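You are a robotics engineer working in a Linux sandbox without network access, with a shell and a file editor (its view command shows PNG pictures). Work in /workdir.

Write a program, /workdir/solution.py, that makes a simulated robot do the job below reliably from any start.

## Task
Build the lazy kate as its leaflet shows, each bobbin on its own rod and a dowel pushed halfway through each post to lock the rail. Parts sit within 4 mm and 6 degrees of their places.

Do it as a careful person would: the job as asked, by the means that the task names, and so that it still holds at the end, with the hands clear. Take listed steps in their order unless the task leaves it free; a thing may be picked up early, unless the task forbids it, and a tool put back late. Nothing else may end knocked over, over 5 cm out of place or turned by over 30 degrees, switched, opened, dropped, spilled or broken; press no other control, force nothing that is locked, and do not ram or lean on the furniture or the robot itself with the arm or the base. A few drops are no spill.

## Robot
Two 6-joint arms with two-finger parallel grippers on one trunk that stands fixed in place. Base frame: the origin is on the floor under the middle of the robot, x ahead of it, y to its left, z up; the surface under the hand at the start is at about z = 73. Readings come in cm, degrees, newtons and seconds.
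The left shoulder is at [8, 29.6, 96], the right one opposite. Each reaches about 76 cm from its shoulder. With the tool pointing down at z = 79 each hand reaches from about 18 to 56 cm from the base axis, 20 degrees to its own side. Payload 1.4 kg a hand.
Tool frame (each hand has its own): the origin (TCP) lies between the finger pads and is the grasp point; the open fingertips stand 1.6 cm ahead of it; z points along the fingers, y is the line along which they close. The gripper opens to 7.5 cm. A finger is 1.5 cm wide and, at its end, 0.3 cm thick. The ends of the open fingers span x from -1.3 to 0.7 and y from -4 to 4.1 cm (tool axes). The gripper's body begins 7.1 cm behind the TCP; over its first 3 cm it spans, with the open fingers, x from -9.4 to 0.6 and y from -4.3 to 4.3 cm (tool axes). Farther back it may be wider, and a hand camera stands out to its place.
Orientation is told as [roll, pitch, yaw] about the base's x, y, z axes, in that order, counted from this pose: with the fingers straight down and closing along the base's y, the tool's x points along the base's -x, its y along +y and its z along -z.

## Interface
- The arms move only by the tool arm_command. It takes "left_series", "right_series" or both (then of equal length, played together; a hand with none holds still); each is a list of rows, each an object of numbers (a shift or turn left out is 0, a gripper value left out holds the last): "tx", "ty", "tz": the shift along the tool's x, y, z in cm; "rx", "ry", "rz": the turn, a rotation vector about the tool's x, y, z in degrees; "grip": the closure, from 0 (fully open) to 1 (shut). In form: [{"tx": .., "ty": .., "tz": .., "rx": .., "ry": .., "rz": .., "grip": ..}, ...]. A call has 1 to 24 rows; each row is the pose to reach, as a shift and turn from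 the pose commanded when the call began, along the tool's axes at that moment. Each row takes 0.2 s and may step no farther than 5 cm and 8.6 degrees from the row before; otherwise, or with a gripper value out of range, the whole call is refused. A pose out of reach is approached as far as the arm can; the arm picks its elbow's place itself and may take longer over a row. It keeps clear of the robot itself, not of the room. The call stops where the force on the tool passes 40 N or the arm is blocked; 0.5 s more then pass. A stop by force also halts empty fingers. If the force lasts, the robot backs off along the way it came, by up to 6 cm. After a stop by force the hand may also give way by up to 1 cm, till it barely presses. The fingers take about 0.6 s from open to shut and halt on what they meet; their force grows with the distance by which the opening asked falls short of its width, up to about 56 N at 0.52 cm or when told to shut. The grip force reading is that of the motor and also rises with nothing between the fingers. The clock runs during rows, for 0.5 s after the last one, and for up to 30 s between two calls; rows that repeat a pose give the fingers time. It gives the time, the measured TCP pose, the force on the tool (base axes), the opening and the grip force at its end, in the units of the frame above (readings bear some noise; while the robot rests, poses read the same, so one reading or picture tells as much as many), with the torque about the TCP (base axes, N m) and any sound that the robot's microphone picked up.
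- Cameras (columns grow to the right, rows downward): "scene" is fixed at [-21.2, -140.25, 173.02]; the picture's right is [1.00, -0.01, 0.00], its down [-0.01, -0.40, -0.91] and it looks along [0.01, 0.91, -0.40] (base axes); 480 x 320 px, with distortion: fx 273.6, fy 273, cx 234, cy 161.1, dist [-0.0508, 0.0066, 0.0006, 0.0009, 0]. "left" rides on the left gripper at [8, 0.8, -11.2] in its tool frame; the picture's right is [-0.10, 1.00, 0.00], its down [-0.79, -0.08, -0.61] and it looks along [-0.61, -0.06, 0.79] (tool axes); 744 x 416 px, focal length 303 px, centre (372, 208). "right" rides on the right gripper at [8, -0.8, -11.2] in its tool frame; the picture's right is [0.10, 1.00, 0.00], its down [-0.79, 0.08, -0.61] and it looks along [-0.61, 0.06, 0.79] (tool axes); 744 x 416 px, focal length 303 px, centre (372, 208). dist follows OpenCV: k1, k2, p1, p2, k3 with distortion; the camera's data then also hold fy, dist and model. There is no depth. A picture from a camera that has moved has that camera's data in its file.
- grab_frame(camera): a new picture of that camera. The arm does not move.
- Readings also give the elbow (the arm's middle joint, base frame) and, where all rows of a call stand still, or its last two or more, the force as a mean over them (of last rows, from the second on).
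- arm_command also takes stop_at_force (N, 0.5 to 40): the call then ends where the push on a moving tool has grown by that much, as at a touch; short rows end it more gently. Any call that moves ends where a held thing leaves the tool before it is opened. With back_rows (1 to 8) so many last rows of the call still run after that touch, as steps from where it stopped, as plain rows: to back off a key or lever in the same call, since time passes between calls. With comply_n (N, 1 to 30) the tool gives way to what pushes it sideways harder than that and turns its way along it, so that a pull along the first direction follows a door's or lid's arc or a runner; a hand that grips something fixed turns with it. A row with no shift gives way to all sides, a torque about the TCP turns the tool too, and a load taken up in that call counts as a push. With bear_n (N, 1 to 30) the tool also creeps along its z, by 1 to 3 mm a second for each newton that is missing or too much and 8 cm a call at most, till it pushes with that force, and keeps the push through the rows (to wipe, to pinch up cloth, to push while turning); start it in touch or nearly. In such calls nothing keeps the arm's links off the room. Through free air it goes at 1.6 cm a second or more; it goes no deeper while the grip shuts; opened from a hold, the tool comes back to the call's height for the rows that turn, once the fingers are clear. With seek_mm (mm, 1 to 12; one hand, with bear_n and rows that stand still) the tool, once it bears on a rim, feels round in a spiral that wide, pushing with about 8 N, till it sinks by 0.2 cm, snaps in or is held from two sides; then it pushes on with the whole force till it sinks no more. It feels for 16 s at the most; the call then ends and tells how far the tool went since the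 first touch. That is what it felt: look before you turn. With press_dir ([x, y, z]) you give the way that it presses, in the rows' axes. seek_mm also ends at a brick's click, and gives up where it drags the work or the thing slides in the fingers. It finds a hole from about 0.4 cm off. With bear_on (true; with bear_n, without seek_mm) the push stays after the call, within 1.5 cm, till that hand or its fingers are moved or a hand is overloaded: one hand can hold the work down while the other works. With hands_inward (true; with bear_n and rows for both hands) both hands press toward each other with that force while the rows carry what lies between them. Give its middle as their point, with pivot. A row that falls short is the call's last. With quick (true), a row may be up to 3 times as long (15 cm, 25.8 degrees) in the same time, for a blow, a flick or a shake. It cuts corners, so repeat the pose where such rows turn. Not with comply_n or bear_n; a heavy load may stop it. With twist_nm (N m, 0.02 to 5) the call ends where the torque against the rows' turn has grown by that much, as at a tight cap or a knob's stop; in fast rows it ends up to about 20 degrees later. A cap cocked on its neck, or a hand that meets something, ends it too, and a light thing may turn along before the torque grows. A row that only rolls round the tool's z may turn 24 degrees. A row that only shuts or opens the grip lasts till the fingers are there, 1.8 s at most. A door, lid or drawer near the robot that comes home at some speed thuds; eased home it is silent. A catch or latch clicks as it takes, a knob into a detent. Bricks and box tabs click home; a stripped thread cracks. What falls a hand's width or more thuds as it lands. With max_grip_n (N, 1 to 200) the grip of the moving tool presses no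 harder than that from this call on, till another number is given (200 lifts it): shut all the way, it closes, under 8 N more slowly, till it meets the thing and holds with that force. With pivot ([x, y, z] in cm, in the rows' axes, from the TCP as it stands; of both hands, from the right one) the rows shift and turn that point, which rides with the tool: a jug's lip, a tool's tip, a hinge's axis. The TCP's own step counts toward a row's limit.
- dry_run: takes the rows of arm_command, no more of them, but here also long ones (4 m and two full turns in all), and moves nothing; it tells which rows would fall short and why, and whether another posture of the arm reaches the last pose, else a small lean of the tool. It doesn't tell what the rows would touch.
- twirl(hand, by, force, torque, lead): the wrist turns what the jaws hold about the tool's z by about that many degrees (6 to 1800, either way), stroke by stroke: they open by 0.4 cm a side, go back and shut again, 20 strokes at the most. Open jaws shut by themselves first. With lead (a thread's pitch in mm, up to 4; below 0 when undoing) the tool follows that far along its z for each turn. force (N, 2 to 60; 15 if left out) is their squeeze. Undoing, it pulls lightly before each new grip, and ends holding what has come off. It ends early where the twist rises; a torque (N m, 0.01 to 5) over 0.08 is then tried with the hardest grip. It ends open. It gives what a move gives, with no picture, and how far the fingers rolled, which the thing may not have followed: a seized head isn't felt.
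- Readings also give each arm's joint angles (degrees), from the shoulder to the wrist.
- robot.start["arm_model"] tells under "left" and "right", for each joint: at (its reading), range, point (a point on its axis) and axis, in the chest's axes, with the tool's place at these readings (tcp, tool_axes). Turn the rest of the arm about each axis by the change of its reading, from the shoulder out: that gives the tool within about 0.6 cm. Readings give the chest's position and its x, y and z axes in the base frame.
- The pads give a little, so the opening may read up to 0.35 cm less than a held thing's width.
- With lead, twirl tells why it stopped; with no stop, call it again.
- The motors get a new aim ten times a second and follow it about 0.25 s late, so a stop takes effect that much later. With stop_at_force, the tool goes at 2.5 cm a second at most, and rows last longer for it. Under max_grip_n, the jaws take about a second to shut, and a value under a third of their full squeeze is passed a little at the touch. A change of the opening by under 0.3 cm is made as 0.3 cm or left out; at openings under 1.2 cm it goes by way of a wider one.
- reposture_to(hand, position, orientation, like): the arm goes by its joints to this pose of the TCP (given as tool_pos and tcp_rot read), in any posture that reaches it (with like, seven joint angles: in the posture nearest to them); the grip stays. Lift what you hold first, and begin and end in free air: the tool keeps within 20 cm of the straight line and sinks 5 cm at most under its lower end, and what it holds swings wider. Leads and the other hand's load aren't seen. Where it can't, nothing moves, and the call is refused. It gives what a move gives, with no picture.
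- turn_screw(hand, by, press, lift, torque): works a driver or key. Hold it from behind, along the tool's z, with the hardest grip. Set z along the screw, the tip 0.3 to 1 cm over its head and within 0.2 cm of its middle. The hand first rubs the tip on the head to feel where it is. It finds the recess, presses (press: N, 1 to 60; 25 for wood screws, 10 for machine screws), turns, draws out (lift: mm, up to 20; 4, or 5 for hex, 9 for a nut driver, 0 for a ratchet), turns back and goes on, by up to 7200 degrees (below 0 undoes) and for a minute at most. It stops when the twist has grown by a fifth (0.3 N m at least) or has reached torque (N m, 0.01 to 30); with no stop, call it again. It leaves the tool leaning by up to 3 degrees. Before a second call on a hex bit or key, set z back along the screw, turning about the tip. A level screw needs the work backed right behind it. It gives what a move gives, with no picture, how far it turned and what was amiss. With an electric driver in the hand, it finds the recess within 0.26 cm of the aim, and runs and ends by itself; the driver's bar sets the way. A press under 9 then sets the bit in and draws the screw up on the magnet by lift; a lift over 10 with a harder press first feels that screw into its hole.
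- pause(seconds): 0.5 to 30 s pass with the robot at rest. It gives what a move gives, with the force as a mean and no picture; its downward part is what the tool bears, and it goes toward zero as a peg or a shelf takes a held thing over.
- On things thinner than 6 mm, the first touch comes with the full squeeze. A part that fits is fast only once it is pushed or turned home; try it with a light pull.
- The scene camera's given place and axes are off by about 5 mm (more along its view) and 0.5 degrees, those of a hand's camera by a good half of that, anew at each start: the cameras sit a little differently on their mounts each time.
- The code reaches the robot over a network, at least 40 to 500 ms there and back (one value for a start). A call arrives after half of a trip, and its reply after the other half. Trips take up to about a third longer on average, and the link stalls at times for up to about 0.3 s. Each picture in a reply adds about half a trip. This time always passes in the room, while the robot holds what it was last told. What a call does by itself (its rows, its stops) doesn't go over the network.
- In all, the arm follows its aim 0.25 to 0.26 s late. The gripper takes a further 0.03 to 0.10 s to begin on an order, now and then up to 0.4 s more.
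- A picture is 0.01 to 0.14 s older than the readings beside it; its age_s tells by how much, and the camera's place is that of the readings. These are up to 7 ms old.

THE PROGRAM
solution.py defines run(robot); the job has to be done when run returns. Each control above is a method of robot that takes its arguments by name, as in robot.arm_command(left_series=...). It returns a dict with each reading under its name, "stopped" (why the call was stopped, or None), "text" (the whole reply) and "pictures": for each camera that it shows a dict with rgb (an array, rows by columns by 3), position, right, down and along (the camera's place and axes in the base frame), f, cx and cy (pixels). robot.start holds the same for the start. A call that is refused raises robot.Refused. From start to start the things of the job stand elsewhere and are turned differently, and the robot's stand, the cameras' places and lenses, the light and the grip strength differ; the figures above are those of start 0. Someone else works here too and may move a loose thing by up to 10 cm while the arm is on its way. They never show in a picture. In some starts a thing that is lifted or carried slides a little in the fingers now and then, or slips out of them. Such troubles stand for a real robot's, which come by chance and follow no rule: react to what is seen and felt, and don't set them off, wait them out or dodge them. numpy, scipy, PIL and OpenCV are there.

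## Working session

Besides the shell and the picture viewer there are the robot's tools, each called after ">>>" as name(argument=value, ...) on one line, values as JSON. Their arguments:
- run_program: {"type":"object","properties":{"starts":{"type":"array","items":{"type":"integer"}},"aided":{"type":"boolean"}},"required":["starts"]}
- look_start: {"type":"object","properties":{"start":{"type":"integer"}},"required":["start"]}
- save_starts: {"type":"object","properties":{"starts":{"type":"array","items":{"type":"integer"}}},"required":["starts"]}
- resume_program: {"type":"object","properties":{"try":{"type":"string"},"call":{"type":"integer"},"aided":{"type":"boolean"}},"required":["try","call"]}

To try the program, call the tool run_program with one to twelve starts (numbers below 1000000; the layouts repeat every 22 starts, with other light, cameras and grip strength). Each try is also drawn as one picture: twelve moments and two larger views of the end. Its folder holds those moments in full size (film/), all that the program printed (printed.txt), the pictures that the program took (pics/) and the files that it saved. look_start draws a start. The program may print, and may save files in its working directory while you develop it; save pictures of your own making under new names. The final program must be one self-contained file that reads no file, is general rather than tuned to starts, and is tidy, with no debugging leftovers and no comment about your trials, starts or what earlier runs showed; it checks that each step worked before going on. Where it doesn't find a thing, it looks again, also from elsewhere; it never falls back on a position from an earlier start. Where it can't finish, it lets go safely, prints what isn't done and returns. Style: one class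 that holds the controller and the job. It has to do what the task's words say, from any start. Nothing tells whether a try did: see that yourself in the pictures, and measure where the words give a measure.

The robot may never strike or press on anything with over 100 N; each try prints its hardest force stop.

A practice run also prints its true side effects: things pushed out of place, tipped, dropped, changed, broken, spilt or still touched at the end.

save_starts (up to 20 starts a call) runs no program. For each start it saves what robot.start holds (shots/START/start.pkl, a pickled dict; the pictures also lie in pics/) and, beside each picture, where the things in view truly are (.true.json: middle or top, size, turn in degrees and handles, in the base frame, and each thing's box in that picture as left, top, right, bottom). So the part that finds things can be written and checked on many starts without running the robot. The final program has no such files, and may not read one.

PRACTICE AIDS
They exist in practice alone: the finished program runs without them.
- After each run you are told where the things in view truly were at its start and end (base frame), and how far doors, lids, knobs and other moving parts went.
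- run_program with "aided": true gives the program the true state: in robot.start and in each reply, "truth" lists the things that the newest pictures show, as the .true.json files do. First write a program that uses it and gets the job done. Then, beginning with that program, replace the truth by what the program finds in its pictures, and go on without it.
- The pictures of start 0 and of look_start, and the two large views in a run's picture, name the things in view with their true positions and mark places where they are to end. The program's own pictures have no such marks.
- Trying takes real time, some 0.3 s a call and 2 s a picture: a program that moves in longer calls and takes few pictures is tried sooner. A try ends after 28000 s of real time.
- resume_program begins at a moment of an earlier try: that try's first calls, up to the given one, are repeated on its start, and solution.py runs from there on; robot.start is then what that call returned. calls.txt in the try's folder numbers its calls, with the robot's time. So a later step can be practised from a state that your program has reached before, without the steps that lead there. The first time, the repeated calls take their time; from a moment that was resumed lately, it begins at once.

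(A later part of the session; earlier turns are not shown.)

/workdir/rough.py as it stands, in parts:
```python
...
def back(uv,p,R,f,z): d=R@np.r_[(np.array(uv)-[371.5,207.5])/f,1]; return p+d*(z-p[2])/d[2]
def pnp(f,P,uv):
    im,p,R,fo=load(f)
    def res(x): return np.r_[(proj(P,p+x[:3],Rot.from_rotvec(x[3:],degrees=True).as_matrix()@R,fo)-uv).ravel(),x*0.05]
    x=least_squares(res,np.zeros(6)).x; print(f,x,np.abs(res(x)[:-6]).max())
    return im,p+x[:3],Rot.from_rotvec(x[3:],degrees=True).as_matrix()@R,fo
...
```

View /workdir/v/b.png

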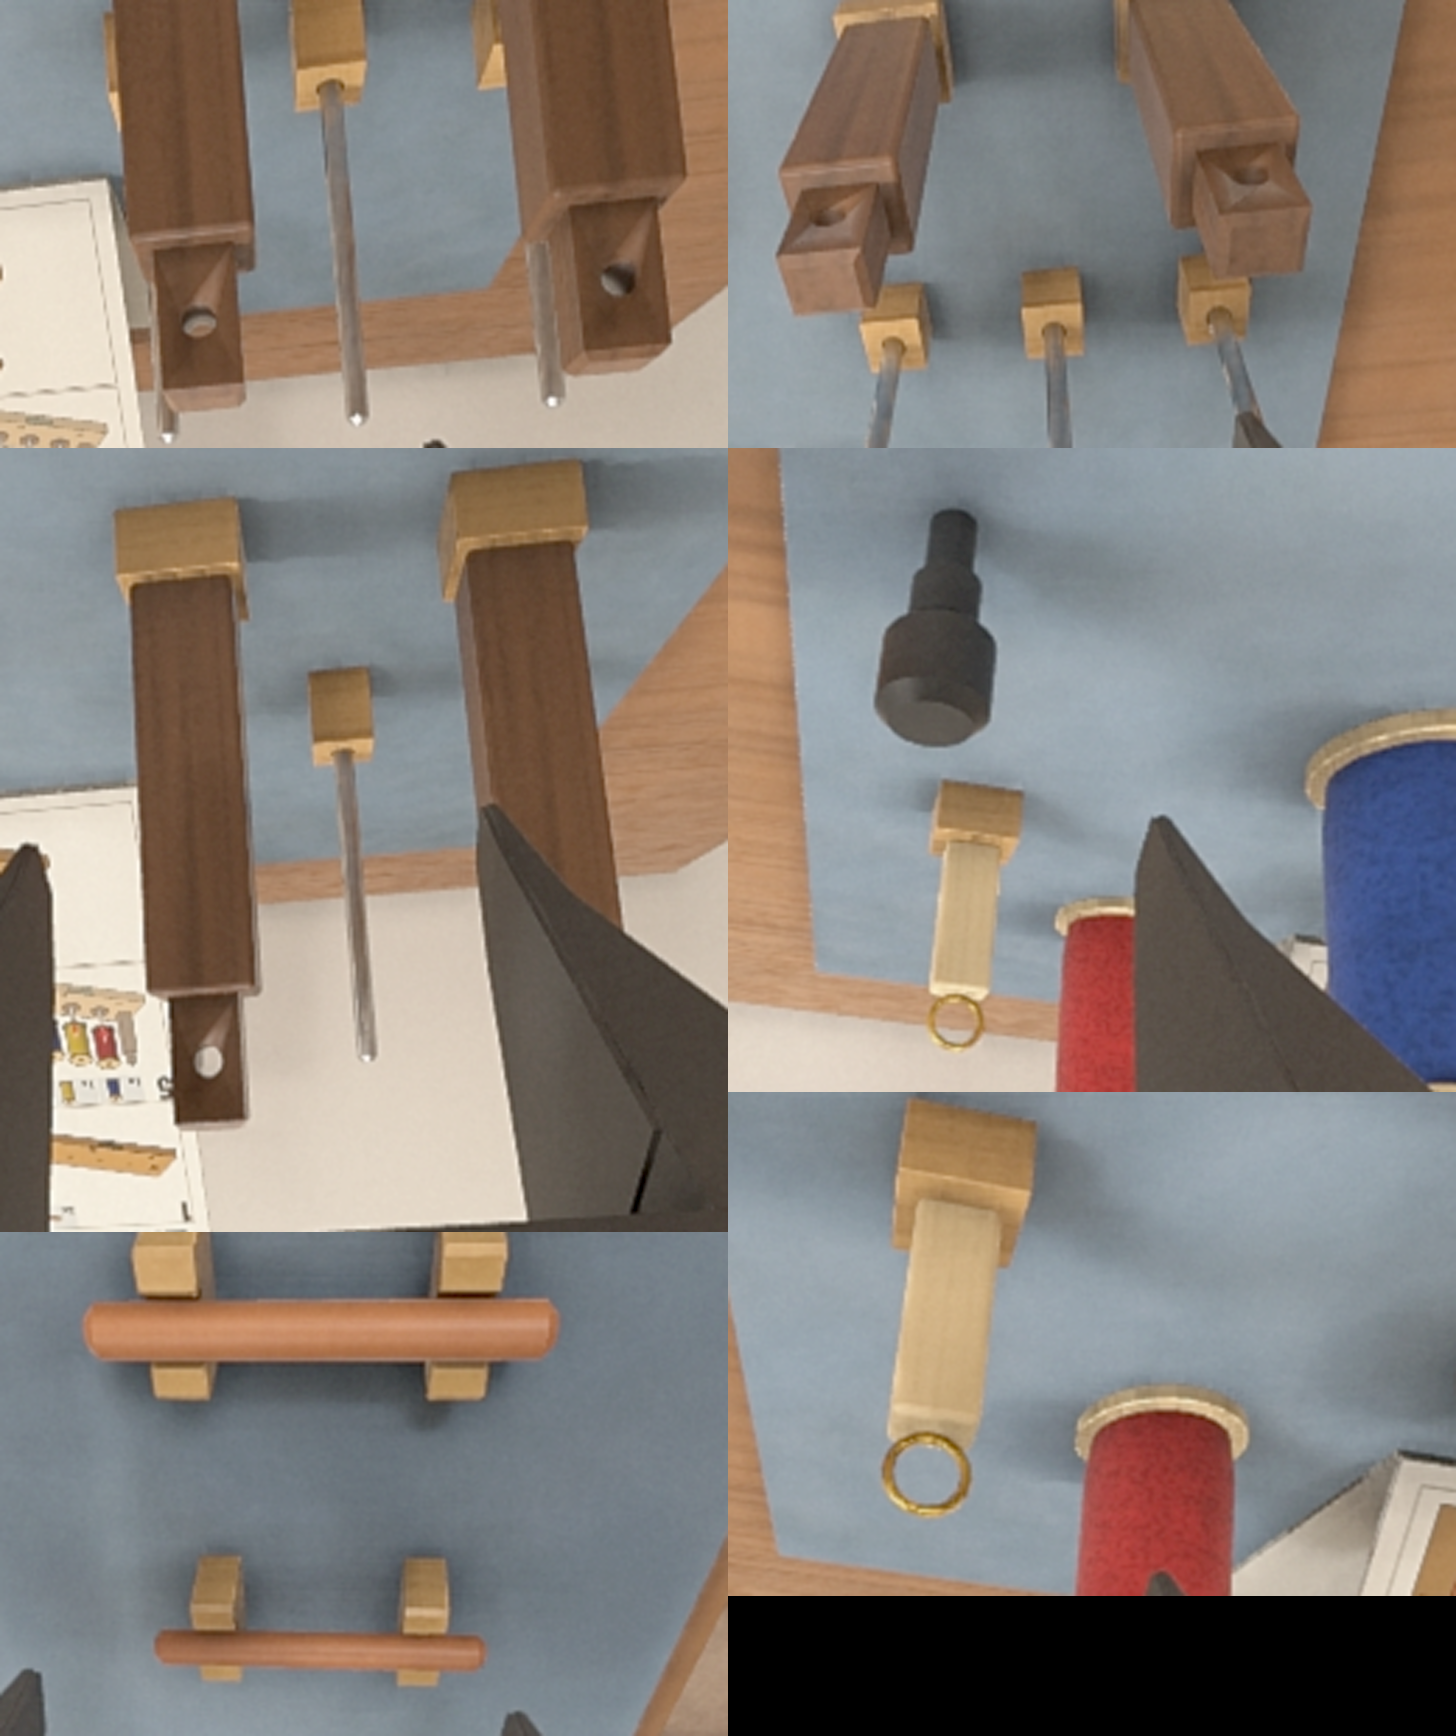

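View /workdir/v/a.png

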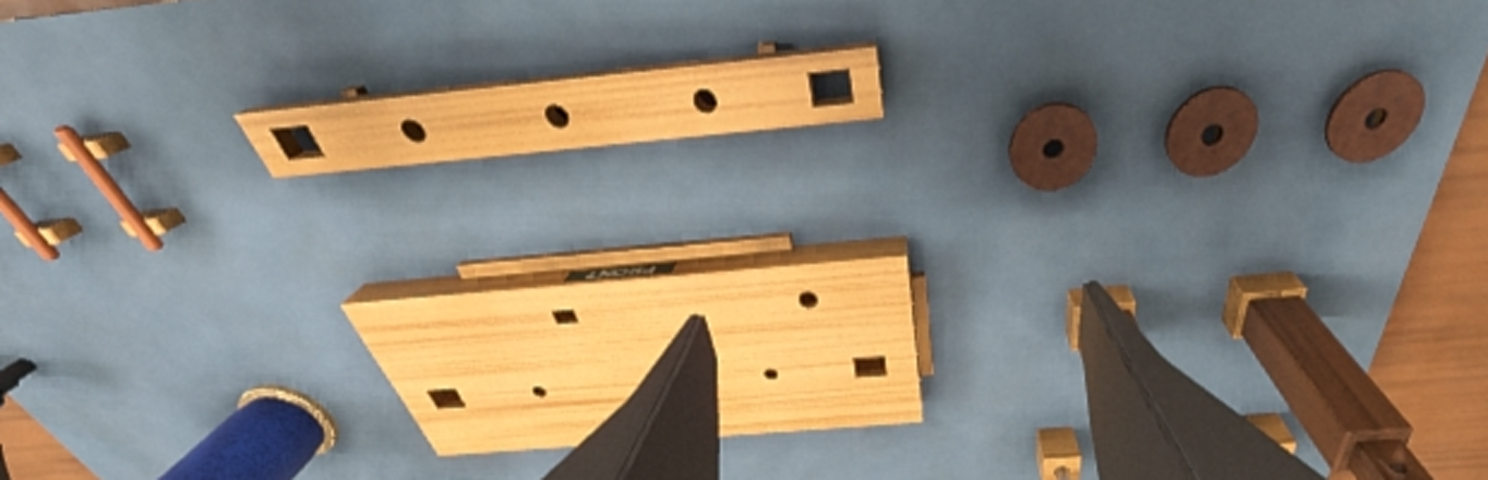

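```bash
cd /workdir; python3 - <<'E'
from rough import *
z=lambda u,v:((u+.5)/2.4-.5,(v+.5)/2.4-.5+40)
B=np.array([46.5,8,0])
im,p,R,f=pnp('shots/0/pics/000_left.png',[[40.9,-7.5,76.3],[40.9,23.5,76.3],[52.1,23.5,76.3],[52.1,-7.5,76.3],[31,-7,75.9],[31,23,75.9],[34,23,75.9],[34,-7,75.9]],np.array([z(*a) for a in[(342,305),(908,253),(922,421),(438,456),(235,115),(877,45),(884,117),(274,178)]]))
for n,uv in dict(m1=(446,398),m1a=(427,390),m1b=(465,407),r1=(539,391),r3=(770,373),m2=(870,366),m2a=(854,358),m2b=(886,375),g=(565,316),ga=(552,311),gb=(578,322),peg=(808,299),pega=(799,299)).items(): print(n,back(z(*uv),p,R,f,76.3)-B)
for n,uv in dict(a=(297,142),aa=(270,129),ab=(324,156),b=(413,130),c=(556,115),d=(705,100),da=(693,100),e=(830,87),ea=(808,72),eb=(851,103)).items(): print(n,back(z(*uv),p,R,f,75.9)-B)
for h in (74.5,74.9,75.3):
  print(h,[back(z(*uv),p,R,f,h)-B for uv in [(458,266),(792,234),(463,279),(792,249),(928,276),(933,375)]])
print([back(z(*uv),p,R,f,76.0)-B for uv in [(1240,288),(1305,283),(1040,440),(1080,438)]])
print([back(z(*uv),p,R,f,75.2)-B for uv in [(1009,148),(1097,145),(1043,148),(1062,148)]])
E
```

```text
shots/0/pics/000_left.png [ 0.21 -0.28  0.27 -0.35 -0.23  0.29] 0.8407468636802662
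m1 [  1.12 -12.81  76.3 ]
m1a [  0.43 -13.64  76.3 ]
m1b [  1.89 -11.99  76.3 ]
r1 [ 1.15 -7.05 76.3 ]
r3 [ 1.19  6.88 76.3 ]
m2 [ 1.26 12.74 76.3 ]
m2a [ 0.61 11.89 76.3 ]
m2b [ 1.98 13.59 76.3 ]
g [-3.71 -3.57 76.3 ]
ga [-4.09 -4.16 76.3 ]
gb [-3.27 -3.   76.3 ]
peg [-3.47  9.92 76.3 ]
pega [-3.52  9.44 76.3 ]
a [-14.03 -12.88  75.9 ]
aa [-14.73 -13.78  75.9 ]
ab [-13.28 -11.99  75.9 ]
b [-14.03  -7.11  75.9 ]
c [-14.03  -0.15  75.9 ]
d [-14.01   6.91  75.9 ]
da [-14.06   6.36  75.9 ]
e [-14.01  12.7   75.9 ]
ea [-14.74  11.82  75.9 ]
eb [-13.22  13.56  75.9 ]
74.5 [array([-6.39, -9.3 , 74.5 ]), array([-6.47,  9.4 , 74.5 ]), array([-5.6 , -9.39, 74.5 ]), array([-5.61,  9.24, 74.5 ]), array([-3.25, 16.47, 74.5 ]), array([ 3.56, 16.31, 74.5 ])]
74.9 [array([-6.58, -9.01, 74.9 ]), array([-6.65,  9.48, 74.9 ]), array([-5.79, -9.11, 74.9 ]), array([-5.8 ,  9.32, 74.9 ]), array([-3.47, 16.47, 74.9 ]), array([ 3.27, 16.32, 74.9 ])]
75.3 [array([-6.76, -8.73, 75.3 ]), array([-6.83,  9.56, 75.3 ]), array([-5.97, -8.82, 75.3 ]), array([-5.99,  9.4 , 75.3 ]), array([-3.68, 16.47, 75.3 ]), array([ 2.98, 16.32, 75.3 ])]
[array([-1.7 , 33.16, 76.  ]), array([-1.67, 36.56, 76.  ]), array([ 8.18, 22.72, 76.  ]), array([ 8.26, 25.22, 76.  ])]
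[array([-10.2 ,  20.87,  75.2 ]), array([-9.92, 25.11, 75.2 ]), array([-10.03,  22.51,  75.2 ]), array([-9.94, 23.43, 75.2 ])]
```

```bash
mkdir -p /workdir/src; cd /workdir/src; cat > a_geom.py <<'E'
"""Builds the lazy kate with two soft arms, guided by their hand cameras.

Lengths are in cm and angles in degrees. Poses are 4 x 4 matrices. The kit's frame has its origin on the mat
under the middle of the base, with x towards the leaflet, y to the left and z up.
"""
from types import SimpleNamespace

import cv2
import numpy as np
from scipy.spatial.transform import Rotation

X, Y, Z = np.eye(3)


# ---------------------------------------------------------------- poses

def turn(vector):
    """Rotation matrix of a rotation vector in degrees."""
    return cv2.Rodrigues(np.radians(np.asarray(vector, float)))[0]


def turn_of(matrix):
    """Rotation vector, in degrees, of a rotation matrix or of a pose."""
    return Rotation.from_matrix(matrix[:3, :3]).as_rotvec(degrees=True)


def pose(place=(0, 0, 0), axes=None):
    result = np.eye(4)
    result[:3, 3] = place
    if axes is not None:
        result[:3, :3] = axes
    return result


def inverse(frame):
    return pose(-frame[:3, :3].T @ frame[:3, 3], frame[:3, :3].T)


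def carry(frame, points):
    return np.asarray(points, float) @ frame[:3, :3].T + frame[:3, 3]


def shifted(frame, shift):
    return pose(frame[:3, 3] + shift, frame[:3, :3])


def twisted(frame, twist, centre):
    """The frame after a shift (twist[:3]) and a turn (twist[3:]) about a point."""
    axes = turn(twist[3:])
    return pose(centre + twist[:3] - axes @ centre, axes) @ frame


def twist_between(start, end, centre):
    """The twist about a point that brings one frame to another."""
    motion = end @ inverse(start)
    return np.r_[carry(motion, centre) - centre, turn_of(motion)]


def unit(vectors):
    return vectors / np.maximum(np.linalg.norm(vectors, axis=-1, keepdims=True), 1e-9)


def cross(a, b):
    return a[..., [1, 2, 0]] * b[..., [2, 0, 1]] - a[..., [2, 0, 1]] * b[..., [1, 2, 0]]


def angle_between(a, b):
    return float(np.degrees(np.arccos(np.clip(unit(a) @ unit(b), -1, 1))))


E
cat > b_model.py <<'E'
# ---------------------------------------------------------------- the kit's shapes

COLOURS = {
    'mat': (110, 140, 165), 'table': (175, 115, 70), 'pine': (225, 172, 100), 'walnut': (100, 60, 38),
    'leather': (115, 68, 50), 'cherry': (195, 115, 70), 'steel': (125, 120, 115), 'maple': (220, 195, 140),
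    'red': (160, 35, 40), 'yellow': (190, 160, 25), 'blue': (30, 50, 125), 'black': (42, 42, 44),
    'paper': (235, 228, 210), 'hole': (60, 42, 26), 'room': (200, 188, 175),
}


def block(colour, centre, size, bevel=0.0, axes=None, edges=True):
    return SimpleNamespace(kind='block', colour=colour, frame=pose(centre, axes), half=np.array(size) / 2,
                           bevel=bevel, edges=edges)


def cylinder(colour, centre, diameter, length, bevel=0.0, axes=None, edges=True):
    solid = block(colour, centre, (diameter, diameter, length), bevel, axes, edges)
    solid.kind = 'cylinder'
    return solid


def hole(centre, size, axes=None):
    """The mouth of a hole in a face: round for one size, else rectangular."""
    half = np.r_[np.broadcast_to(size, 2), 0] / 2
    return SimpleNamespace(kind='slot' if np.ndim(size) else 'bore', colour='hole', frame=pose(centre, axes),
                           half=half, bevel=0.0, edges=True)


def body(name, solids, frame=None):
    return SimpleNamespace(name=name, solids=solids, frame=np.eye(4) if frame is None else frame)


FLIP = turn((180, 0, 0))
BASE_TOP = 2.4
ROW_X = 1.2
POST_Y = 12.8
ROD_Y = 7.0
GUIDE_HOLE = (-3.7, -3.5)
PEG_HOLE = (-3.5, 10.0)
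POST_STANDS = [(0, 26), (0, 35)]
ROD_STANDS = [(10, 24), (10, 30.5), (10, 37)]
WASHER_STANDS = [(-10, 23), (-10, 30.5), (-10, 38)]
DOWEL_STANDS = [(-12.5, -24), (-12.5, -30)]
GUIDE_STAND = (10, -37)
PEG_STAND = (-12.5, -37)
RAIL_STAND = (-14, 0)

BASE = [block('pine', (0, 0, 1.2), (11.2, 31, 2.4)),
        *[hole((ROW_X, y, BASE_TOP), (1.5, 1.7)) for y in (-POST_Y, POST_Y)],
        *[hole((ROW_X, y, BASE_TOP), 0.9) for y in (-ROD_Y, 0, ROD_Y)],
        hole((*GUIDE_HOLE, BASE_TOP), (0.9, 1.2)), hole((*PEG_HOLE, BASE_TOP), 1.1)]
BOARD = [block('mat', (9, 0, -0.45), (58, 86, 0.9)),
         block('pine', (-6.1, 0, 0.4), (0.8, 18.6, 0.8)), block('pine', (6.1, 0, 0.4), (0.8, 18.6, 0.8)),
         *[block('pine', (0, y, 0.4), (6.7, 0.8, 0.8)) for y in (-16, 16)],
         *[block('pine', (x, y, 1.0), (3.0, 3.3, 2.0)) for x, y in POST_STANDS],
         *[block('pine', (x, y, 1.5), (2.4, 2.4, 3.0)) for x, y in ROD_STANDS],
         block('pine', (*GUIDE_STAND, 0.9), (2.4, 2.6, 1.8)),
         block('pine', (*PEG_STAND, 0.8), (2.6, 2.6, 1.6)), hole((*PEG_STAND, 1.6), 1.1),
         *[block('pine', (x + dx, y, 0.75), (0.8, 1.9, 1.5), edges=False) for x, y in DOWEL_STANDS for dx in (-2, 2)],
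         *[block('pine', (RAIL_STAND[0], y, 0.4), (3.6, 0.8, 0.8), edges=False) for y in (-10, 10)]]
POST = [block('walnut', (0, 0, 1.0), (1.4, 1.6, 2.0)), block('walnut', (0, 0, 7.6), (2.4, 2.8, 11.2), 0.15),
        block('walnut', (0, 0, 14.8), (1.4, 1.6, 3.2))]
ROD = [cylinder('steel', (0, 0, 7.5), 0.8, 15, 0.15)]
WASHER = [cylinder('leather', (0, 0, 0.25), 4.1, 0.5), hole((0, 0, 0.5), 1.0)]
DOWEL = [cylinder('cherry', (0, 0, 3.2), 0.7, 6.4, 0.1)]
RAIL = [block('pine', (0, 0, 0.6), (3, 30, 1.2)),
        *[hole((0, y, 1.2), (1.55, 1.75)) for y in (-POST_Y, POST_Y)],
        *[hole((0, y, 1.2), 1.1) for y in (-ROD_Y, 0, ROD_Y)]]
GUIDE = [block('maple', (0, 0, 0.75), (0.8, 1.1, 1.5)), block('maple', (0, 0, 4.25), (1.4, 1.8, 5.5), 0.15)]
PEG = [cylinder('black', (0, 0, 0.8), 1.0, 1.6, 0.05), cylinder('black', (0, 0, 2.2), 1.4, 1.2, 0.1),
       cylinder('black', (0, 0, 3.75), 2.2, 1.9, 0.3)]


def bobbin_shape(colour):
    return [cylinder('maple', (0, 0, 0.25), 5.5, 0.5), cylinder(colour, (0, 0, 5), 4.6, 9),
            cylinder('maple', (0, 0, 9.75), 5.5, 0.5), hole((0, 0, 10), 1.1), hole((0, 0, 0), 1.1, FLIP)]


E
cat > c_vision.py <<'E'
# ---------------------------------------------------------------- pictures

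def tone(rgb):
    """Log brightness and two log colour ratios: their differences do not depend on light or colour cast."""
    red, green, blue = np.moveaxis(np.log(np.asarray(rgb, np.float32) + 12), -1, 0)
    return np.stack([(red + green + blue) / 6, red - green, (red + green) / 2 - blue], -1)


TONES = {name: tone(rgb) for name, rgb in COLOURS.items()}


def make_view(picture):
    """A camera's picture with its lens and its pose (x right, y down, z along)."""
    rgb = np.asarray(picture['rgb'], np.float32)
    axes = Rotation.from_matrix(np.array([picture['right'], picture['down'], picture['along']]).T).as_matrix()
    return SimpleNamespace(rgb=rgb, tone=tone(cv2.GaussianBlur(rgb, (0, 0), 0.7)), focal=picture['f'],
                           centre=np.array([picture['cx'], picture['cy']]) - 0.5,
                           frame=pose(picture['position'], axes), hidden=np.zeros(rgb.shape[:2], bool))


def project(view, points):
    """Pixels and depths of points."""
    local = (points - view.frame[:3, 3]) @ view.frame[:3, :3]
    return local[..., :2] / np.maximum(local[..., 2:], 0.1) * view.focal + view.centre, local[..., 2]


def rays_of(view, pixels):
    flat = (np.asarray(pixels, float) - view.centre) / view.focal
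    return unit(np.concatenate([flat, np.ones_like(flat[..., :1])], -1)) @ view.frame[:3, :3].T


def in_sight(view, pixels, margin=3):
    """Which pixels lie in the picture and not behind the fingers."""
    height, width = view.hidden.shape
    inside = np.all((pixels > margin) & (pixels < (width - 1 - margin, height - 1 - margin)), -1)
    spots = np.where(inside[..., None], pixels + 0.5, 0).astype(int)
    return inside & ~view.hidden[spots[..., 1], spots[..., 0]]


def cast(bodies, origin, rays):
    """For each ray: the distance to the first solid, that solid's tone, and its body's index."""
    reach = np.full(len(rays), 1e3)
    tones = np.tile(TONES['room'], (len(rays), 1))
    owner = np.full(len(rays), -1)
    for index, thing in enumerate(bodies):
        for solid in thing.solids:
            if solid.colour == 'hole':
                continue
            frame = thing.frame @ solid.frame
            offset = frame[:3, 3] - origin
            near = np.flatnonzero(offset @ offset - (rays @ offset) ** 2 < solid.half @ solid.half)
            if not len(near):
                continue
            start, way = -offset @ frame[:3, :3], rays[near] @ frame[:3, :3] + 1e-9
            low, high = (-solid.half - start) / way, (solid.half - start) / way
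            enter, leave = np.minimum(low, high), np.maximum(low, high)
            if solid.kind == 'cylinder':
                a, b = (way[:, :2] ** 2).sum(1), way[:, :2] @ start[:2]
                square = b * b - a * (start[:2] @ start[:2] - solid.half[0] ** 2)
                root = np.sign(square) * np.sqrt(np.abs(square))
                enter[:, :2], leave[:, :2] = ((-b - root) / a)[:, None], ((-b + root) / a)[:, None]
            enter, leave = enter.max(1), leave.min(1)
            hit = (enter < leave) & (enter > 0) & (enter < reach[near])
            reach[near[hit]], tones[near[hit]], owner[near[hit]] = enter[hit], TONES[solid.colour], index
    return reach, tones, owner


def solid_outline(solid, eye, spacing):
    """Points on a solid's edges as seen from eye, with tangents, outward ways and kinds, in its own frame.

    Kinds: 0 a silhouette, 1 a crease between two faces in view, 2 a hole's mouth.
    """
    half, bevel, found = solid.half, solid.bevel, []

    def add(points, tangents, outward, kind):
        found.append(np.column_stack([points, np.broadcast_to(tangents, points.shape),
                                      np.broadcast_to(outward, points.shape), np.broadcast_to(kind, len(points))]))

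    def along(axis, least=2):
        length = max(half[axis] - bevel - 0.6 * spacing, 0.4 * half[axis])
        return np.linspace(-length, length, int(np.clip(2 * length / spacing, least, 70)))[:, None] * np.eye(3)[axis]

    def ring(least):
        count = 2 * int(np.clip(np.pi * half[0] / spacing, least, 30))
        angles = (np.arange(count) + 0.5) * 2 * np.pi / count
        return np.column_stack([np.cos(angles), np.sin(angles), np.zeros(count)])

    if solid.kind == 'bore' and eye[2] > 0.2 * np.linalg.norm(eye):
        radial = ring(8)
        add(radial * half[0], cross(Z, radial), radial, 2)
    elif solid.kind == 'slot' and eye[2] > 0.2 * np.linalg.norm(eye):
        for axis in (0, 1):
            for side in (np.eye(3)[1 - axis], -np.eye(3)[1 - axis]):
                add(along(axis, 4) + side * half, np.eye(3)[axis], side, 2)
    elif solid.kind == 'block':
        for axis in range(3):
            for first in (np.eye(3)[axis - 1], -np.eye(3)[axis - 1]):
                for second in (np.eye(3)[axis - 2], -np.eye(3)[axis - 2]):
                    corner = (first + second) * (half - bevel)
                    facing = int((eye - corner) @ first > bevel) + int((eye - corner) @ second > bevel)
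                    if facing == 1 or (facing == 2 and not bevel):
                        side = unit(cross(np.eye(3)[axis], eye - corner))
                        side *= np.sign(side @ (first + second) + 1e-9)
                        add(along(axis) + corner + bevel * side, np.eye(3)[axis], side, facing - 1)
    elif solid.kind == 'cylinder':
        distance = np.linalg.norm(eye[:2])
        if distance > 1.05 * half[0]:
            toward, sine = np.r_[eye[:2], 0] / distance, half[0] / distance
            for sign in (-1, 1):
                side = sine * toward + sign * np.sqrt(1 - sine ** 2) * cross(Z, toward)
                add(along(2) + half[0] * side, Z, side, 0)
        radial = ring(6)
        for end in (Z, -Z):
            points = radial * (half[0] - bevel) + end * (half[2] - bevel)
            facing = (((eye - points) * radial).sum(1) > bevel).astype(int) + ((eye - points) @ end > bevel)
            side = unit(cross(cross(Z, radial), eye - points))
            side *= np.sign((side * (radial + end)).sum(1, keepdims=True) + 1e-9)
            keep = (facing == 1) | ((facing == 2) & (bevel == 0))
            add((points + 0.8 * bevel * side)[keep], cross(Z, radial)[keep], side[keep], facing[keep] - 1)
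    return np.vstack(found) if found else np.zeros((0, 10))


def outline(view, bodies, scene, spacing=4.0):
    """The edges of some bodies that a view should show within a scene, with the contrast expected across each."""
    eye, rows = view.frame[:3, 3], [np.zeros((0, 15))]
    for thing in bodies:
        index = next(k for k, other in enumerate(scene) if other is thing)
        for number, solid in enumerate(thing.solids):
            frame = thing.frame @ solid.frame
            local = (frame[:3, 3] - eye) @ view.frame[:3, :3]
            if not solid.edges or np.any(np.abs(local[:2]) > local[2] * (1.3, 0.75) + 1.7 * solid.half.max()):
                continue
            edge = solid_outline(solid, carry(inverse(frame), eye), spacing * np.linalg.norm(local) / view.focal)
            rows.append(np.column_stack([carry(frame, edge[:, :3]), edge[:, 3:6] @ frame[:3, :3].T,
                                         edge[:, 6:9] @ frame[:3, :3].T, edge[:, 9],
                                         np.tile([*TONES[solid.colour], index, number], (len(edge), 1))]))
    rows = np.vstack(rows)
    pixels, depth = project(view, rows[:, :3])
    keep = (depth > 2) & in_sight(view, pixels)
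    rows, pixels = rows[keep], pixels[keep]
    points, kind = rows[:, :3], rows[:, 9].astype(int)
    tangent = unit(project(view, points + 0.01 * rows[:, 3:6])[0] - pixels)
    normal = tangent[:, ::-1] * (1, -1)
    normal *= np.sign(((project(view, points + 0.01 * rows[:, 6:9])[0] - pixels) * normal).sum(1, keepdims=True))
    count, distance = len(points), np.linalg.norm(points - eye, axis=1)
    reach, tones, _ = cast(scene, eye, rays_of(view, np.vstack([pixels, pixels + 2 * normal, pixels - 2 * normal])))
    reach = reach.reshape(3, count)
    contrast = rows[:, 10:13] - tones[count:2 * count]
    contrast[kind == 2] = (-0.5, 0, 0)
    strength = np.linalg.norm(contrast, axis=1)
    keep = (reach[0] > distance - 0.45) & (reach.min(0) > distance - 1.0)
    keep &= (kind == 1) | (strength > 0.12)
    contrast[kind == 1] = (1, 0, 0)
    return SimpleNamespace(points=points[keep], normal=normal[keep], kind=kind[keep], contrast=unit(contrast[keep]),
                           strength=np.where(kind == 1, 0.25, strength)[keep], owner=rows[keep, 13].astype(int),
                           solid=rows[keep, 14].astype(int))


def sample(image, pixels):
    """The image at fractional pixels, given as rows by columns by 2."""
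    return cv2.remap(image, pixels.astype(np.float32), None, cv2.INTER_LINEAR, borderMode=cv2.BORDER_REPLICATE)


def edge_scores(edges, steps):
    """How well steps in tone (edges by places by 3) match the contrast expected at each edge, from 0 to 1."""
    match = np.einsum('nsc,nc->ns', steps, edges.contrast)
    match = np.where(edges.kind[:, None] == 1, np.abs(match), np.maximum(match, 0))
    return match / (match + 0.25 * edges.strength[:, None] + 0.04)


def find_edges(view, edges, width):
    """Searches across each expected edge. Gives the pixel found and how sure it is."""
    pixels = project(view, edges.points)[0]
    offsets = np.arange(-width - 3, width + 3.1, 0.5)
    line = pixels[:, None] + offsets[:, None] * edges.normal[:, None]
    aside = edges.normal[:, None, ::-1] * (0.7, -0.7)
    tones = sample(view.tone, line)
    colours = (sample(view.rgb, line + aside) + sample(view.rgb, line - aside) + sample(view.rgb, line)) / 3
    scores = edge_scores(edges, tones[:, 4:-8] - tones[:, 8:-4])
    peak = np.pad((scores[:, 1:-1] >= scores[:, :-2]) & (scores[:, 1:-1] > scores[:, 2:]), ((0, 0), (1, 1)))
    best = np.argmax(scores * peak * np.exp(-0.5 * (offsets[6:-6] / (1.3 * width)) ** 2), 1)
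    rows = np.arange(len(best))
    window = colours[rows[:, None], best[:, None] + np.arange(1, 12)]
    step = window[:, :2].mean(1) - window[:, -2:].mean(1)
    slope = np.einsum('nsc,nc->ns', window[:, :-2] - window[:, 2:], step)
    slope = np.maximum(slope - 0.3 * slope.max(1, keepdims=True), 0) + 1e-6
    offset = offsets[best + 6] + slope @ np.linspace(-2, 2, 9) / slope.sum(1)
    found = pixels + offset[:, None] * edges.normal
    return found, (scores * peak)[rows, best] * in_sight(view, found)


def edge_slopes(view, edges, points, centre):
    """How far each edge moves across itself, in pixels, for each part of a twist of its body about a point."""
    local = (points - view.frame[:3, 3]) @ view.frame[:3, :3]
    inward = -(edges.normal * local[:, :2]).sum(1) / local[:, 2]
    slope = (np.column_stack([edges.normal, inward]) * view.focal / local[:, 2:]) @ view.frame[:3, :3].T
    return np.hstack([slope, np.radians(cross(points - centre, slope))])


def best_shift(view, edges, width):
    """The shift in pixels, up to a width, at which the expected edges match the picture best."""
    pixels = project(view, edges.points)[0]
    pick = np.linspace(0, len(pixels) - 1, min(len(pixels), 260)).astype(int)
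    few = SimpleNamespace(**{name: values[pick] for name, values in vars(edges).items()})
    stride = 1.5 if width < 12 else 2.5
    steps = np.arange(-(width // stride), width // stride + 1) * stride
    shifts = np.stack(np.meshgrid(steps, steps), -1).reshape(-1, 2)
    spots, across = pixels[pick, None] + shifts, stride * few.normal[:, None]
    scores = edge_scores(few, sample(view.tone, spots - across) - sample(view.tone, spots + across))
    scores = np.where(in_sight(view, spots), scores, 0.3)
    total = np.average(scores, 0, np.where(few.kind == 1, 0.3, 1.0)) - 0.04 * ((shifts / width) ** 2).sum(1)
    return shifts[np.argmax(total)]


def fit_twist(sightings, centre, offset, spread, width):
    """The twist about a point that lays edges onto what views show, held to a prior.

    sightings: pairs of a view and edges. The prior puts the twist at -offset, with the covariance spread.
    Gives the twist, its covariance and, for each sighting, which edges were found where they should be.
    """
    found = [find_edges(view, edges, width) for view, edges in sightings]
    prior = np.linalg.inv(spread)
    twist, agree, information = np.zeros(6), [], prior
    for scale in np.geomspace(max(0.7 * width, 1.0), max(0.2 * width, 0.7), 5):
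        information, pull, agree = prior.copy(), -prior @ (twist + offset), []
        motion = twisted(np.eye(4), twist, centre)
        for (view, edges), (pixels, sure) in zip(sightings, found):
            points = carry(motion, edges.points)
            miss = ((pixels - project(view, points)[0]) * edges.normal).sum(1)
            weight = np.clip((sure - 0.2) / 0.35, 0, 1) * np.array([1.0, 0.3, 1.5])[edges.kind]
            weight = weight / (1 + (miss / scale) ** 2) ** 2 / scale ** 2
            slopes = edge_slopes(view, edges, points, centre)
            information += slopes.T @ (slopes * weight[:, None])
            pull += slopes.T @ (weight * miss)
            agree.append((np.abs(miss) < 1.2) & (sure > 0.3))
        twist = twist + np.linalg.solve(information, pull)
    return twist, np.linalg.inv(information), agree


def spread_of(shift, angle):
    """Covariance of a twist from its deviations."""
    return np.diag(np.r_[np.broadcast_to(shift, 3), np.broadcast_to(angle, 3)] ** 2.0)


def share_found(sightings, agree):
    """The share of outline points that were found, creases left out, and their number."""
    flags = np.concatenate([ok[edges.kind != 1] for (_, edges), ok in zip(sightings, agree)] + [np.zeros(0, bool)])
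    return (flags.mean() if len(flags) else 0.0), int(flags.sum())


def fit_camera(view, bodies, scene, spread, search):
    """Corrects a view's pose by the edges of bodies whose places are known. search is in pixels."""
    guess = view.frame
    result = SimpleNamespace(share=0.0, count=0, spread=spread)
    edges = outline(view, bodies, scene)
    if len(edges.points) < 20:
        return result
    right, down = best_shift(view, edges, search) / view.focal
    view.frame = view.frame @ pose(axes=turn(np.degrees([down, -right, 0]) * 0.85))
    for width in [w for w in (14, 9) if w < search] + [6, 4, 2.5, 2]:
        edges = outline(view, bodies, scene)
        if len(edges.points) < 20:
            break
        centre = view.frame[:3, 3]
        twist, result.spread, agree = fit_twist([(view, edges)], centre, -twist_between(guess, view.frame, centre),
                                                spread, width)
        view.frame = inverse(twisted(np.eye(4), twist, centre)) @ view.frame
        result.share, result.count = share_found([(view, edges)], agree)
    return result


def fit_body(views, thing, scene, centre, spread, widths=(8, 5, 3, 2), guess=None):
    """Corrects a body's pose by its edges in some views. centre, in its own frame, is where spread holds."""
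    guess = thing.frame if guess is None else guess
    result = SimpleNamespace(share=0.0, count=0, spread=spread)
    for width in widths:
        sightings = [(view, outline(view, [thing], scene, 3.0)) for view in views]
        sightings = [(view, edges) for view, edges in sightings if len(edges.points) > 3]
        if not sightings:
            break
        point = carry(thing.frame, centre)
        twist, result.spread, agree = fit_twist(sightings, point, twist_between(guess, thing.frame, carry(guess, centre)),
                                                spread, width)
        thing.frame = twisted(thing.frame, twist, point)
        result.share, result.count = share_found(sightings, agree)
    return result


E
cd ..; cat > dev.py <<'E'
import json,glob,pickle,time,os,sys
for _f in sorted(glob.glob('/workdir/src/[a-e]_*.py')): exec(compile(open(_f).read(),_f,'exec'))
np.set_printoptions(precision=2,suppress=True,linewidth=170)
def load(f):
    j=json.load(open(f[:-4]+'.json')); j['rgb']=cv2.imread(f)[:,:,::-1]; v=make_view(j); v.name=f; v.read=v.frame.copy(); return v
def dark_mask(v):
    m=((v.rgb.max(2)<95)&(v.rgb.max(2)-v.rgb.min(2)<22)).astype(np.uint8); m[:140]=0
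    m=cv2.morphologyEx(m,cv2.MORPH_OPEN,np.ones((3,3))); n,l,st,_=cv2.connectedComponentsWithStats(m)
    m=np.isin(l,[k for k in range(1,n) if st[k,4]>1500]).astype(np.uint8); m[340:,130:600]=1
    v.hidden=cv2.dilate(m,np.ones((9,9)))>0
def truth_scene(s,things=None):
    T=things or json.load(open(f'/workdir/shots/{s%22}/pics/000_scene.true.json'))['things']
    g=[t for t in T if 'dowel' in t['name']]; K=pose((g[0]['centre'][0]+12.5,max(t['centre'][1] for t in g)+24,73.9))
    S=[body('table',[block('table',(9,0,-2.4),(70,130,3),edges=False)],K),body('board',BOARD,K),body('base',BASE,K)]
    S+=[body('post',POST,K@pose((x,y,.2))) for x,y in POST_STANDS]+[body('rod',ROD,K@pose((x,y,0))) for x,y in ROD_STANDS]+[body('washer',WASHER,K@pose((x,y,.8))) for x,y in WASHER_STANDS]
    S+=[body('dowel',DOWEL,K@pose((x-3.2,y,1.53),turn((0,90,0)))) for x,y in DOWEL_STANDS]+[body('guide',GUIDE,K@pose((*GUIDE_STAND,.2)))]
    for t in T:
        c=np.array(t['centre']); n=t['name']
        if n=='top rail': S.append(body('rail',RAIL,pose(c,turn((0,0,t['yaw']+90)))@pose((0,0,-.6))))
        if 'plying' in n and not t['tilt']: S.append(body(n.split()[0],bobbin_shape(n.split()[0]),pose(c-5*Z)))
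        if 'tension peg' in n and not t['tilt']: S.append(body('peg',PEG,pose(c-2.35*Z)))
    S.append(body('leaflet',[block('paper',(28.1,0,13.25),(0.3,42,32.6),axes=turn((0,35.6,0)),edges=False)],K))
    return S
def draw(v,bodies,scene,box=None,scale=2,width=2):
    im=cv2.resize(v.rgb[:,:,::-1].astype(np.uint8),None,fx=scale,fy=scale,interpolation=cv2.INTER_CUBIC)
    e=outline(v,bodies,scene)
    if len(e.points):
        px=project(v,e.points)[0]; f,s=find_edges(v,e,width); ok=(np.abs(((f-px)*e.normal).sum(1))<1.2)&(s>.3)
        for p,o,k in zip(px,ok,e.kind): cv2.circle(im,tuple(((p+.5)*scale*16-8).astype(int)),14 if scale>1.5 else 8,((0,255,0) if k!=1 else (255,255,0)) if o else (255,0,255),-1,cv2.LINE_AA,4)
    if box: im=im[int(max(box[1],0)*scale):int(box[3]*scale),int(max(box[0],0)*scale):int(box[2]*scale)]
    im=im.copy(); cv2.putText(im,os.path.basename(getattr(v,'name',''))[:-4],(4,14),0,.5,(0,255,255),1)
    return im
def sheet(ims,out,cols=2):
    h=max(i.shape[0] for i in ims); w=max(i.shape[1] for i in ims); ims=[np.pad(i,((0,h-i.shape[0]),(0,w-i.shape[1]),(0,0))) for i in ims]
    while len(ims)%cols: ims.append(ims[0]*0)
    cv2.imwrite(out,np.vstack([np.hstack(ims[k:k+cols]) for k in range(0,len(ims),cols)]))
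E
cat > t1.py <<'E'
from dev import *
S=truth_scene(0); V=[]
for f in sorted(glob.glob('runs/006_start0/pics/*t.png')):
    v=load(f); dark_mask(v); t=time.time()
    r=fit_camera(v,[b for b in S if b.name not in('blue',)],S,spread_of(1,3),35)
    tw=twist_between(v.read,v.frame,v.read[:3,3]); print(f[-13:],tw,round(r.share,2),r.count,np.sqrt(np.diag(r.spread)),round(time.time()-t,2)); V.append(v)
pickle.dump({v.name:v.frame for v in V},open('cams.pkl','wb'))
sheet([draw(v,S,S,(72,0,672,270),1.25) for v in [V[k] for k in(0,2,6,7,10,12,14,17,18,20)]],'v/a.png')
E
python3 t1.py
```

```text
Traceback (most recent call last):
  File "/workdir/t1.py", line 5, in <module>
    r=fit_camera(v,[b for b in S if b.name not in('blue',)],S,spread_of(1,3),35)
  File "/workdir/src/c_vision.py", line 255, in fit_camera
    edges = outline(view, bodies, scene)
  File "/workdir/src/c_vision.py", line 131, in outline
    if not solid.edges or np.any(np.abs(local[:2]) > local[2] * (1.3, 0.75) + 1.7 * solid.half.max()):
                                                     ~~~~~~~~~^~~~~~~~~~~~~
TypeError: can't multiply sequence by non-int of type 'numpy.float64'
```

View /workdir/v/a.png

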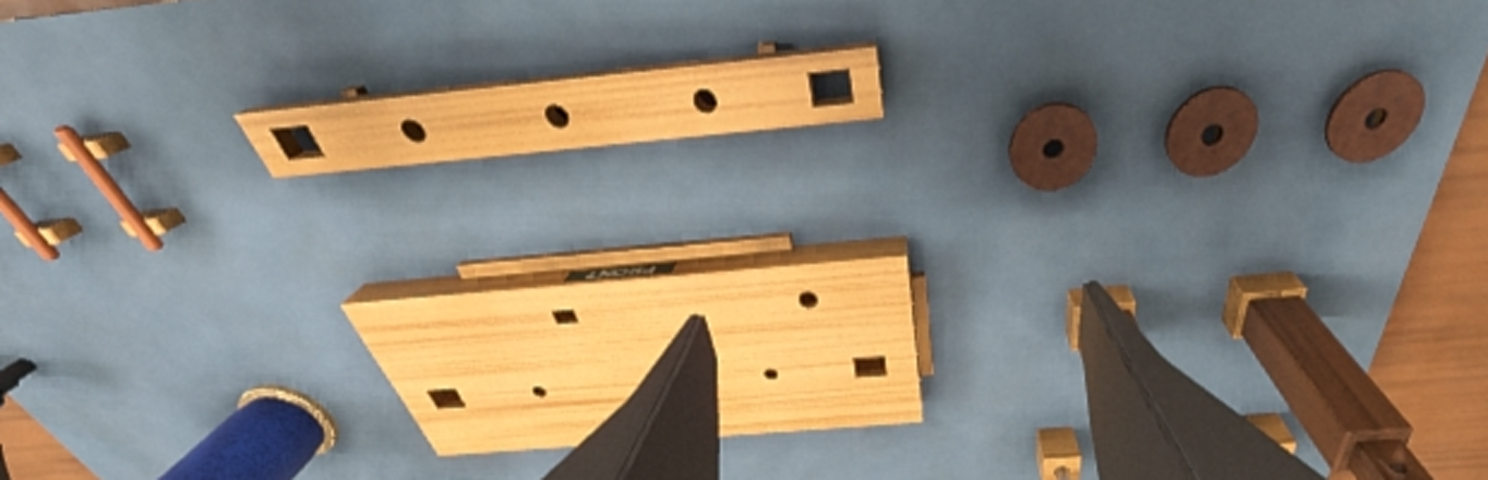

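```bash
cd /workdir; sed -i 's/local\[2\] \* (1.3, 0.75)/local[2] * np.array([1.3, 0.75])/' src/c_vision.py; python3 t1.py
```

```text
/000_left.png [ 0.03  0.05 -0.02 -0.77 -0.53  0.3 ] 0.88 759 [0.03 0.02 0.02 0.02 0.04 0.02] 0.22
000_right.png [ 0.5   0.14 -1.12 -1.26 -2.02  3.37] 0.82 731 [0.02 0.02 0.02 0.02 0.04 0.01] 0.22
004_right.png [ 0.79  0.5  -0.61 -2.06 -1.22  3.14] 0.72 417 [0.01 0.01 0.01 0.02 0.05 0.01] 0.16
007_right.png [ 0.79  0.8  -0.54 -2.4  -1.87  2.55] 0.85 273 [0.02 0.01 0.01 0.02 0.06 0.02] 0.16
009_right.png [ 0.73  0.86 -0.25 -2.65 -2.43  1.77] 0.87 469 [0.01 0.01 0.01 0.02 0.04 0.03] 0.15
011_right.png [-0.97 -0.25 -0.82 -0.15  0.4   0.24] 0.11 52 [0.06 0.07 0.07 0.07 0.2  0.04] 0.15
014_right.png [ 0.58  0.08 -1.01 -1.12 -1.25  3.45] 0.76 320 [0.03 0.02 0.01 0.03 0.06 0.02] 0.15
016_right.png [-0.62  0.02 -0.96 -0.21 -1.32  1.47] 0.4 142 [0.03 0.02 0.01 0.04 0.1  0.03] 0.12
019_right.png [ 0.51  1.15 -0.04 -1.99 -1.9   2.88] 0.94 419 [0.02 0.01 0.02 0.04 0.06 0.02] 0.17
021_right.png [-1.39  0.3  -0.9  -1.44 -2.52  1.61] 0.63 163 [0.03 0.03 0.02 0.11 0.11 0.05] 0.11
024_right.png [ 0.69 -0.19  0.88 -0.69  1.79  1.6 ] 0.56 111 [0.05 0.03 0.08 0.1  0.14 0.04] 0.11
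026_right.png [ 0.8   0.05 -0.44 -2.29 -0.31  2.74] 0.84 261 [0.03 0.03 0.04 0.05 0.06 0.03] 0.13
028_right.png [ 0.84  0.09  0.15 -3.13  0.01  1.57] 0.69 245 [0.02 0.02 0.03 0.05 0.07 0.05] 0.09
031_right.png [ 0.9   0.1  -0.09 -2.92 -0.04  2.  ] 0.67 194 [0.04 0.04 0.05 0.08 0.09 0.05] 0.1
033_right.png [ 0.92  0.32 -0.16 -2.87 -0.83  2.25] 0.79 349 [0.02 0.02 0.02 0.03 0.05 0.03] 0.14
/037_left.png [ 0.16  0.25 -0.17 -0.85 -1.06  0.46] 0.9 499 [0.03 0.02 0.01 0.03 0.06 0.02] 0.18
/039_left.png [ 0.23  0.14 -0.14 -1.03 -1.23  0.35] 0.81 460 [0.02 0.02 0.01 0.03 0.05 0.02] 0.18
/041_left.png [ 0.19  0.14  0.1  -0.76 -0.47 -0.16] 0.81 588 [0.01 0.01 0.01 0.01 0.03 0.02] 0.2
/044_left.png [ 0.02  0.02  0.17 -0.71 -0.53 -0.24] 0.83 377 [0.02 0.02 0.03 0.02 0.07 0.03] 0.16
/046_left.png [-0.06  0.15  0.29 -0.65 -0.33 -0.28] 0.71 248 [0.02 0.02 0.03 0.03 0.05 0.03] 0.13
/048_left.png [ 0.06  0.11  0.01 -0.94 -0.5   0.07] 0.84 449 [0.02 0.02 0.02 0.03 0.05 0.02] 0.14
/051_left.png [ 0.06 -0.02  0.07 -0.68 -0.11 -0.11] 0.88 558 [0.02 0.02 0.02 0.02 0.04 0.02] 0.15
/053_left.png [ 0.05 -0.01  0.36 -0.73 -0.02 -0.14] 0.9 402 [0.02 0.02 0.03 0.05 0.04 0.04] 0.12
/056_left.png [ 0.11  0.07 -0.02 -0.62 -0.16  0.25] 0.75 474 [0.02 0.01 0.01 0.02 0.04 0.02] 0.16
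/058_left.png [ 0.13 -0.02  0.04 -0.56 -0.04 -0.06] 0.73 302 [0.01 0.01 0.02 0.03 0.04 0.02] 0.13
/060_left.png [ 0.09 -0.03  0.01 -0.3   0.02 -0.07] 0.76 331 [0.01 0.01 0.01 0.02 0.04 0.02] 0.13
/063_left.png [ 0.1   0.05 -0.08 -0.58 -0.08  0.19] 0.82 454 [0.02 0.02 0.02 0.03 0.04 0.02] 0.16
```

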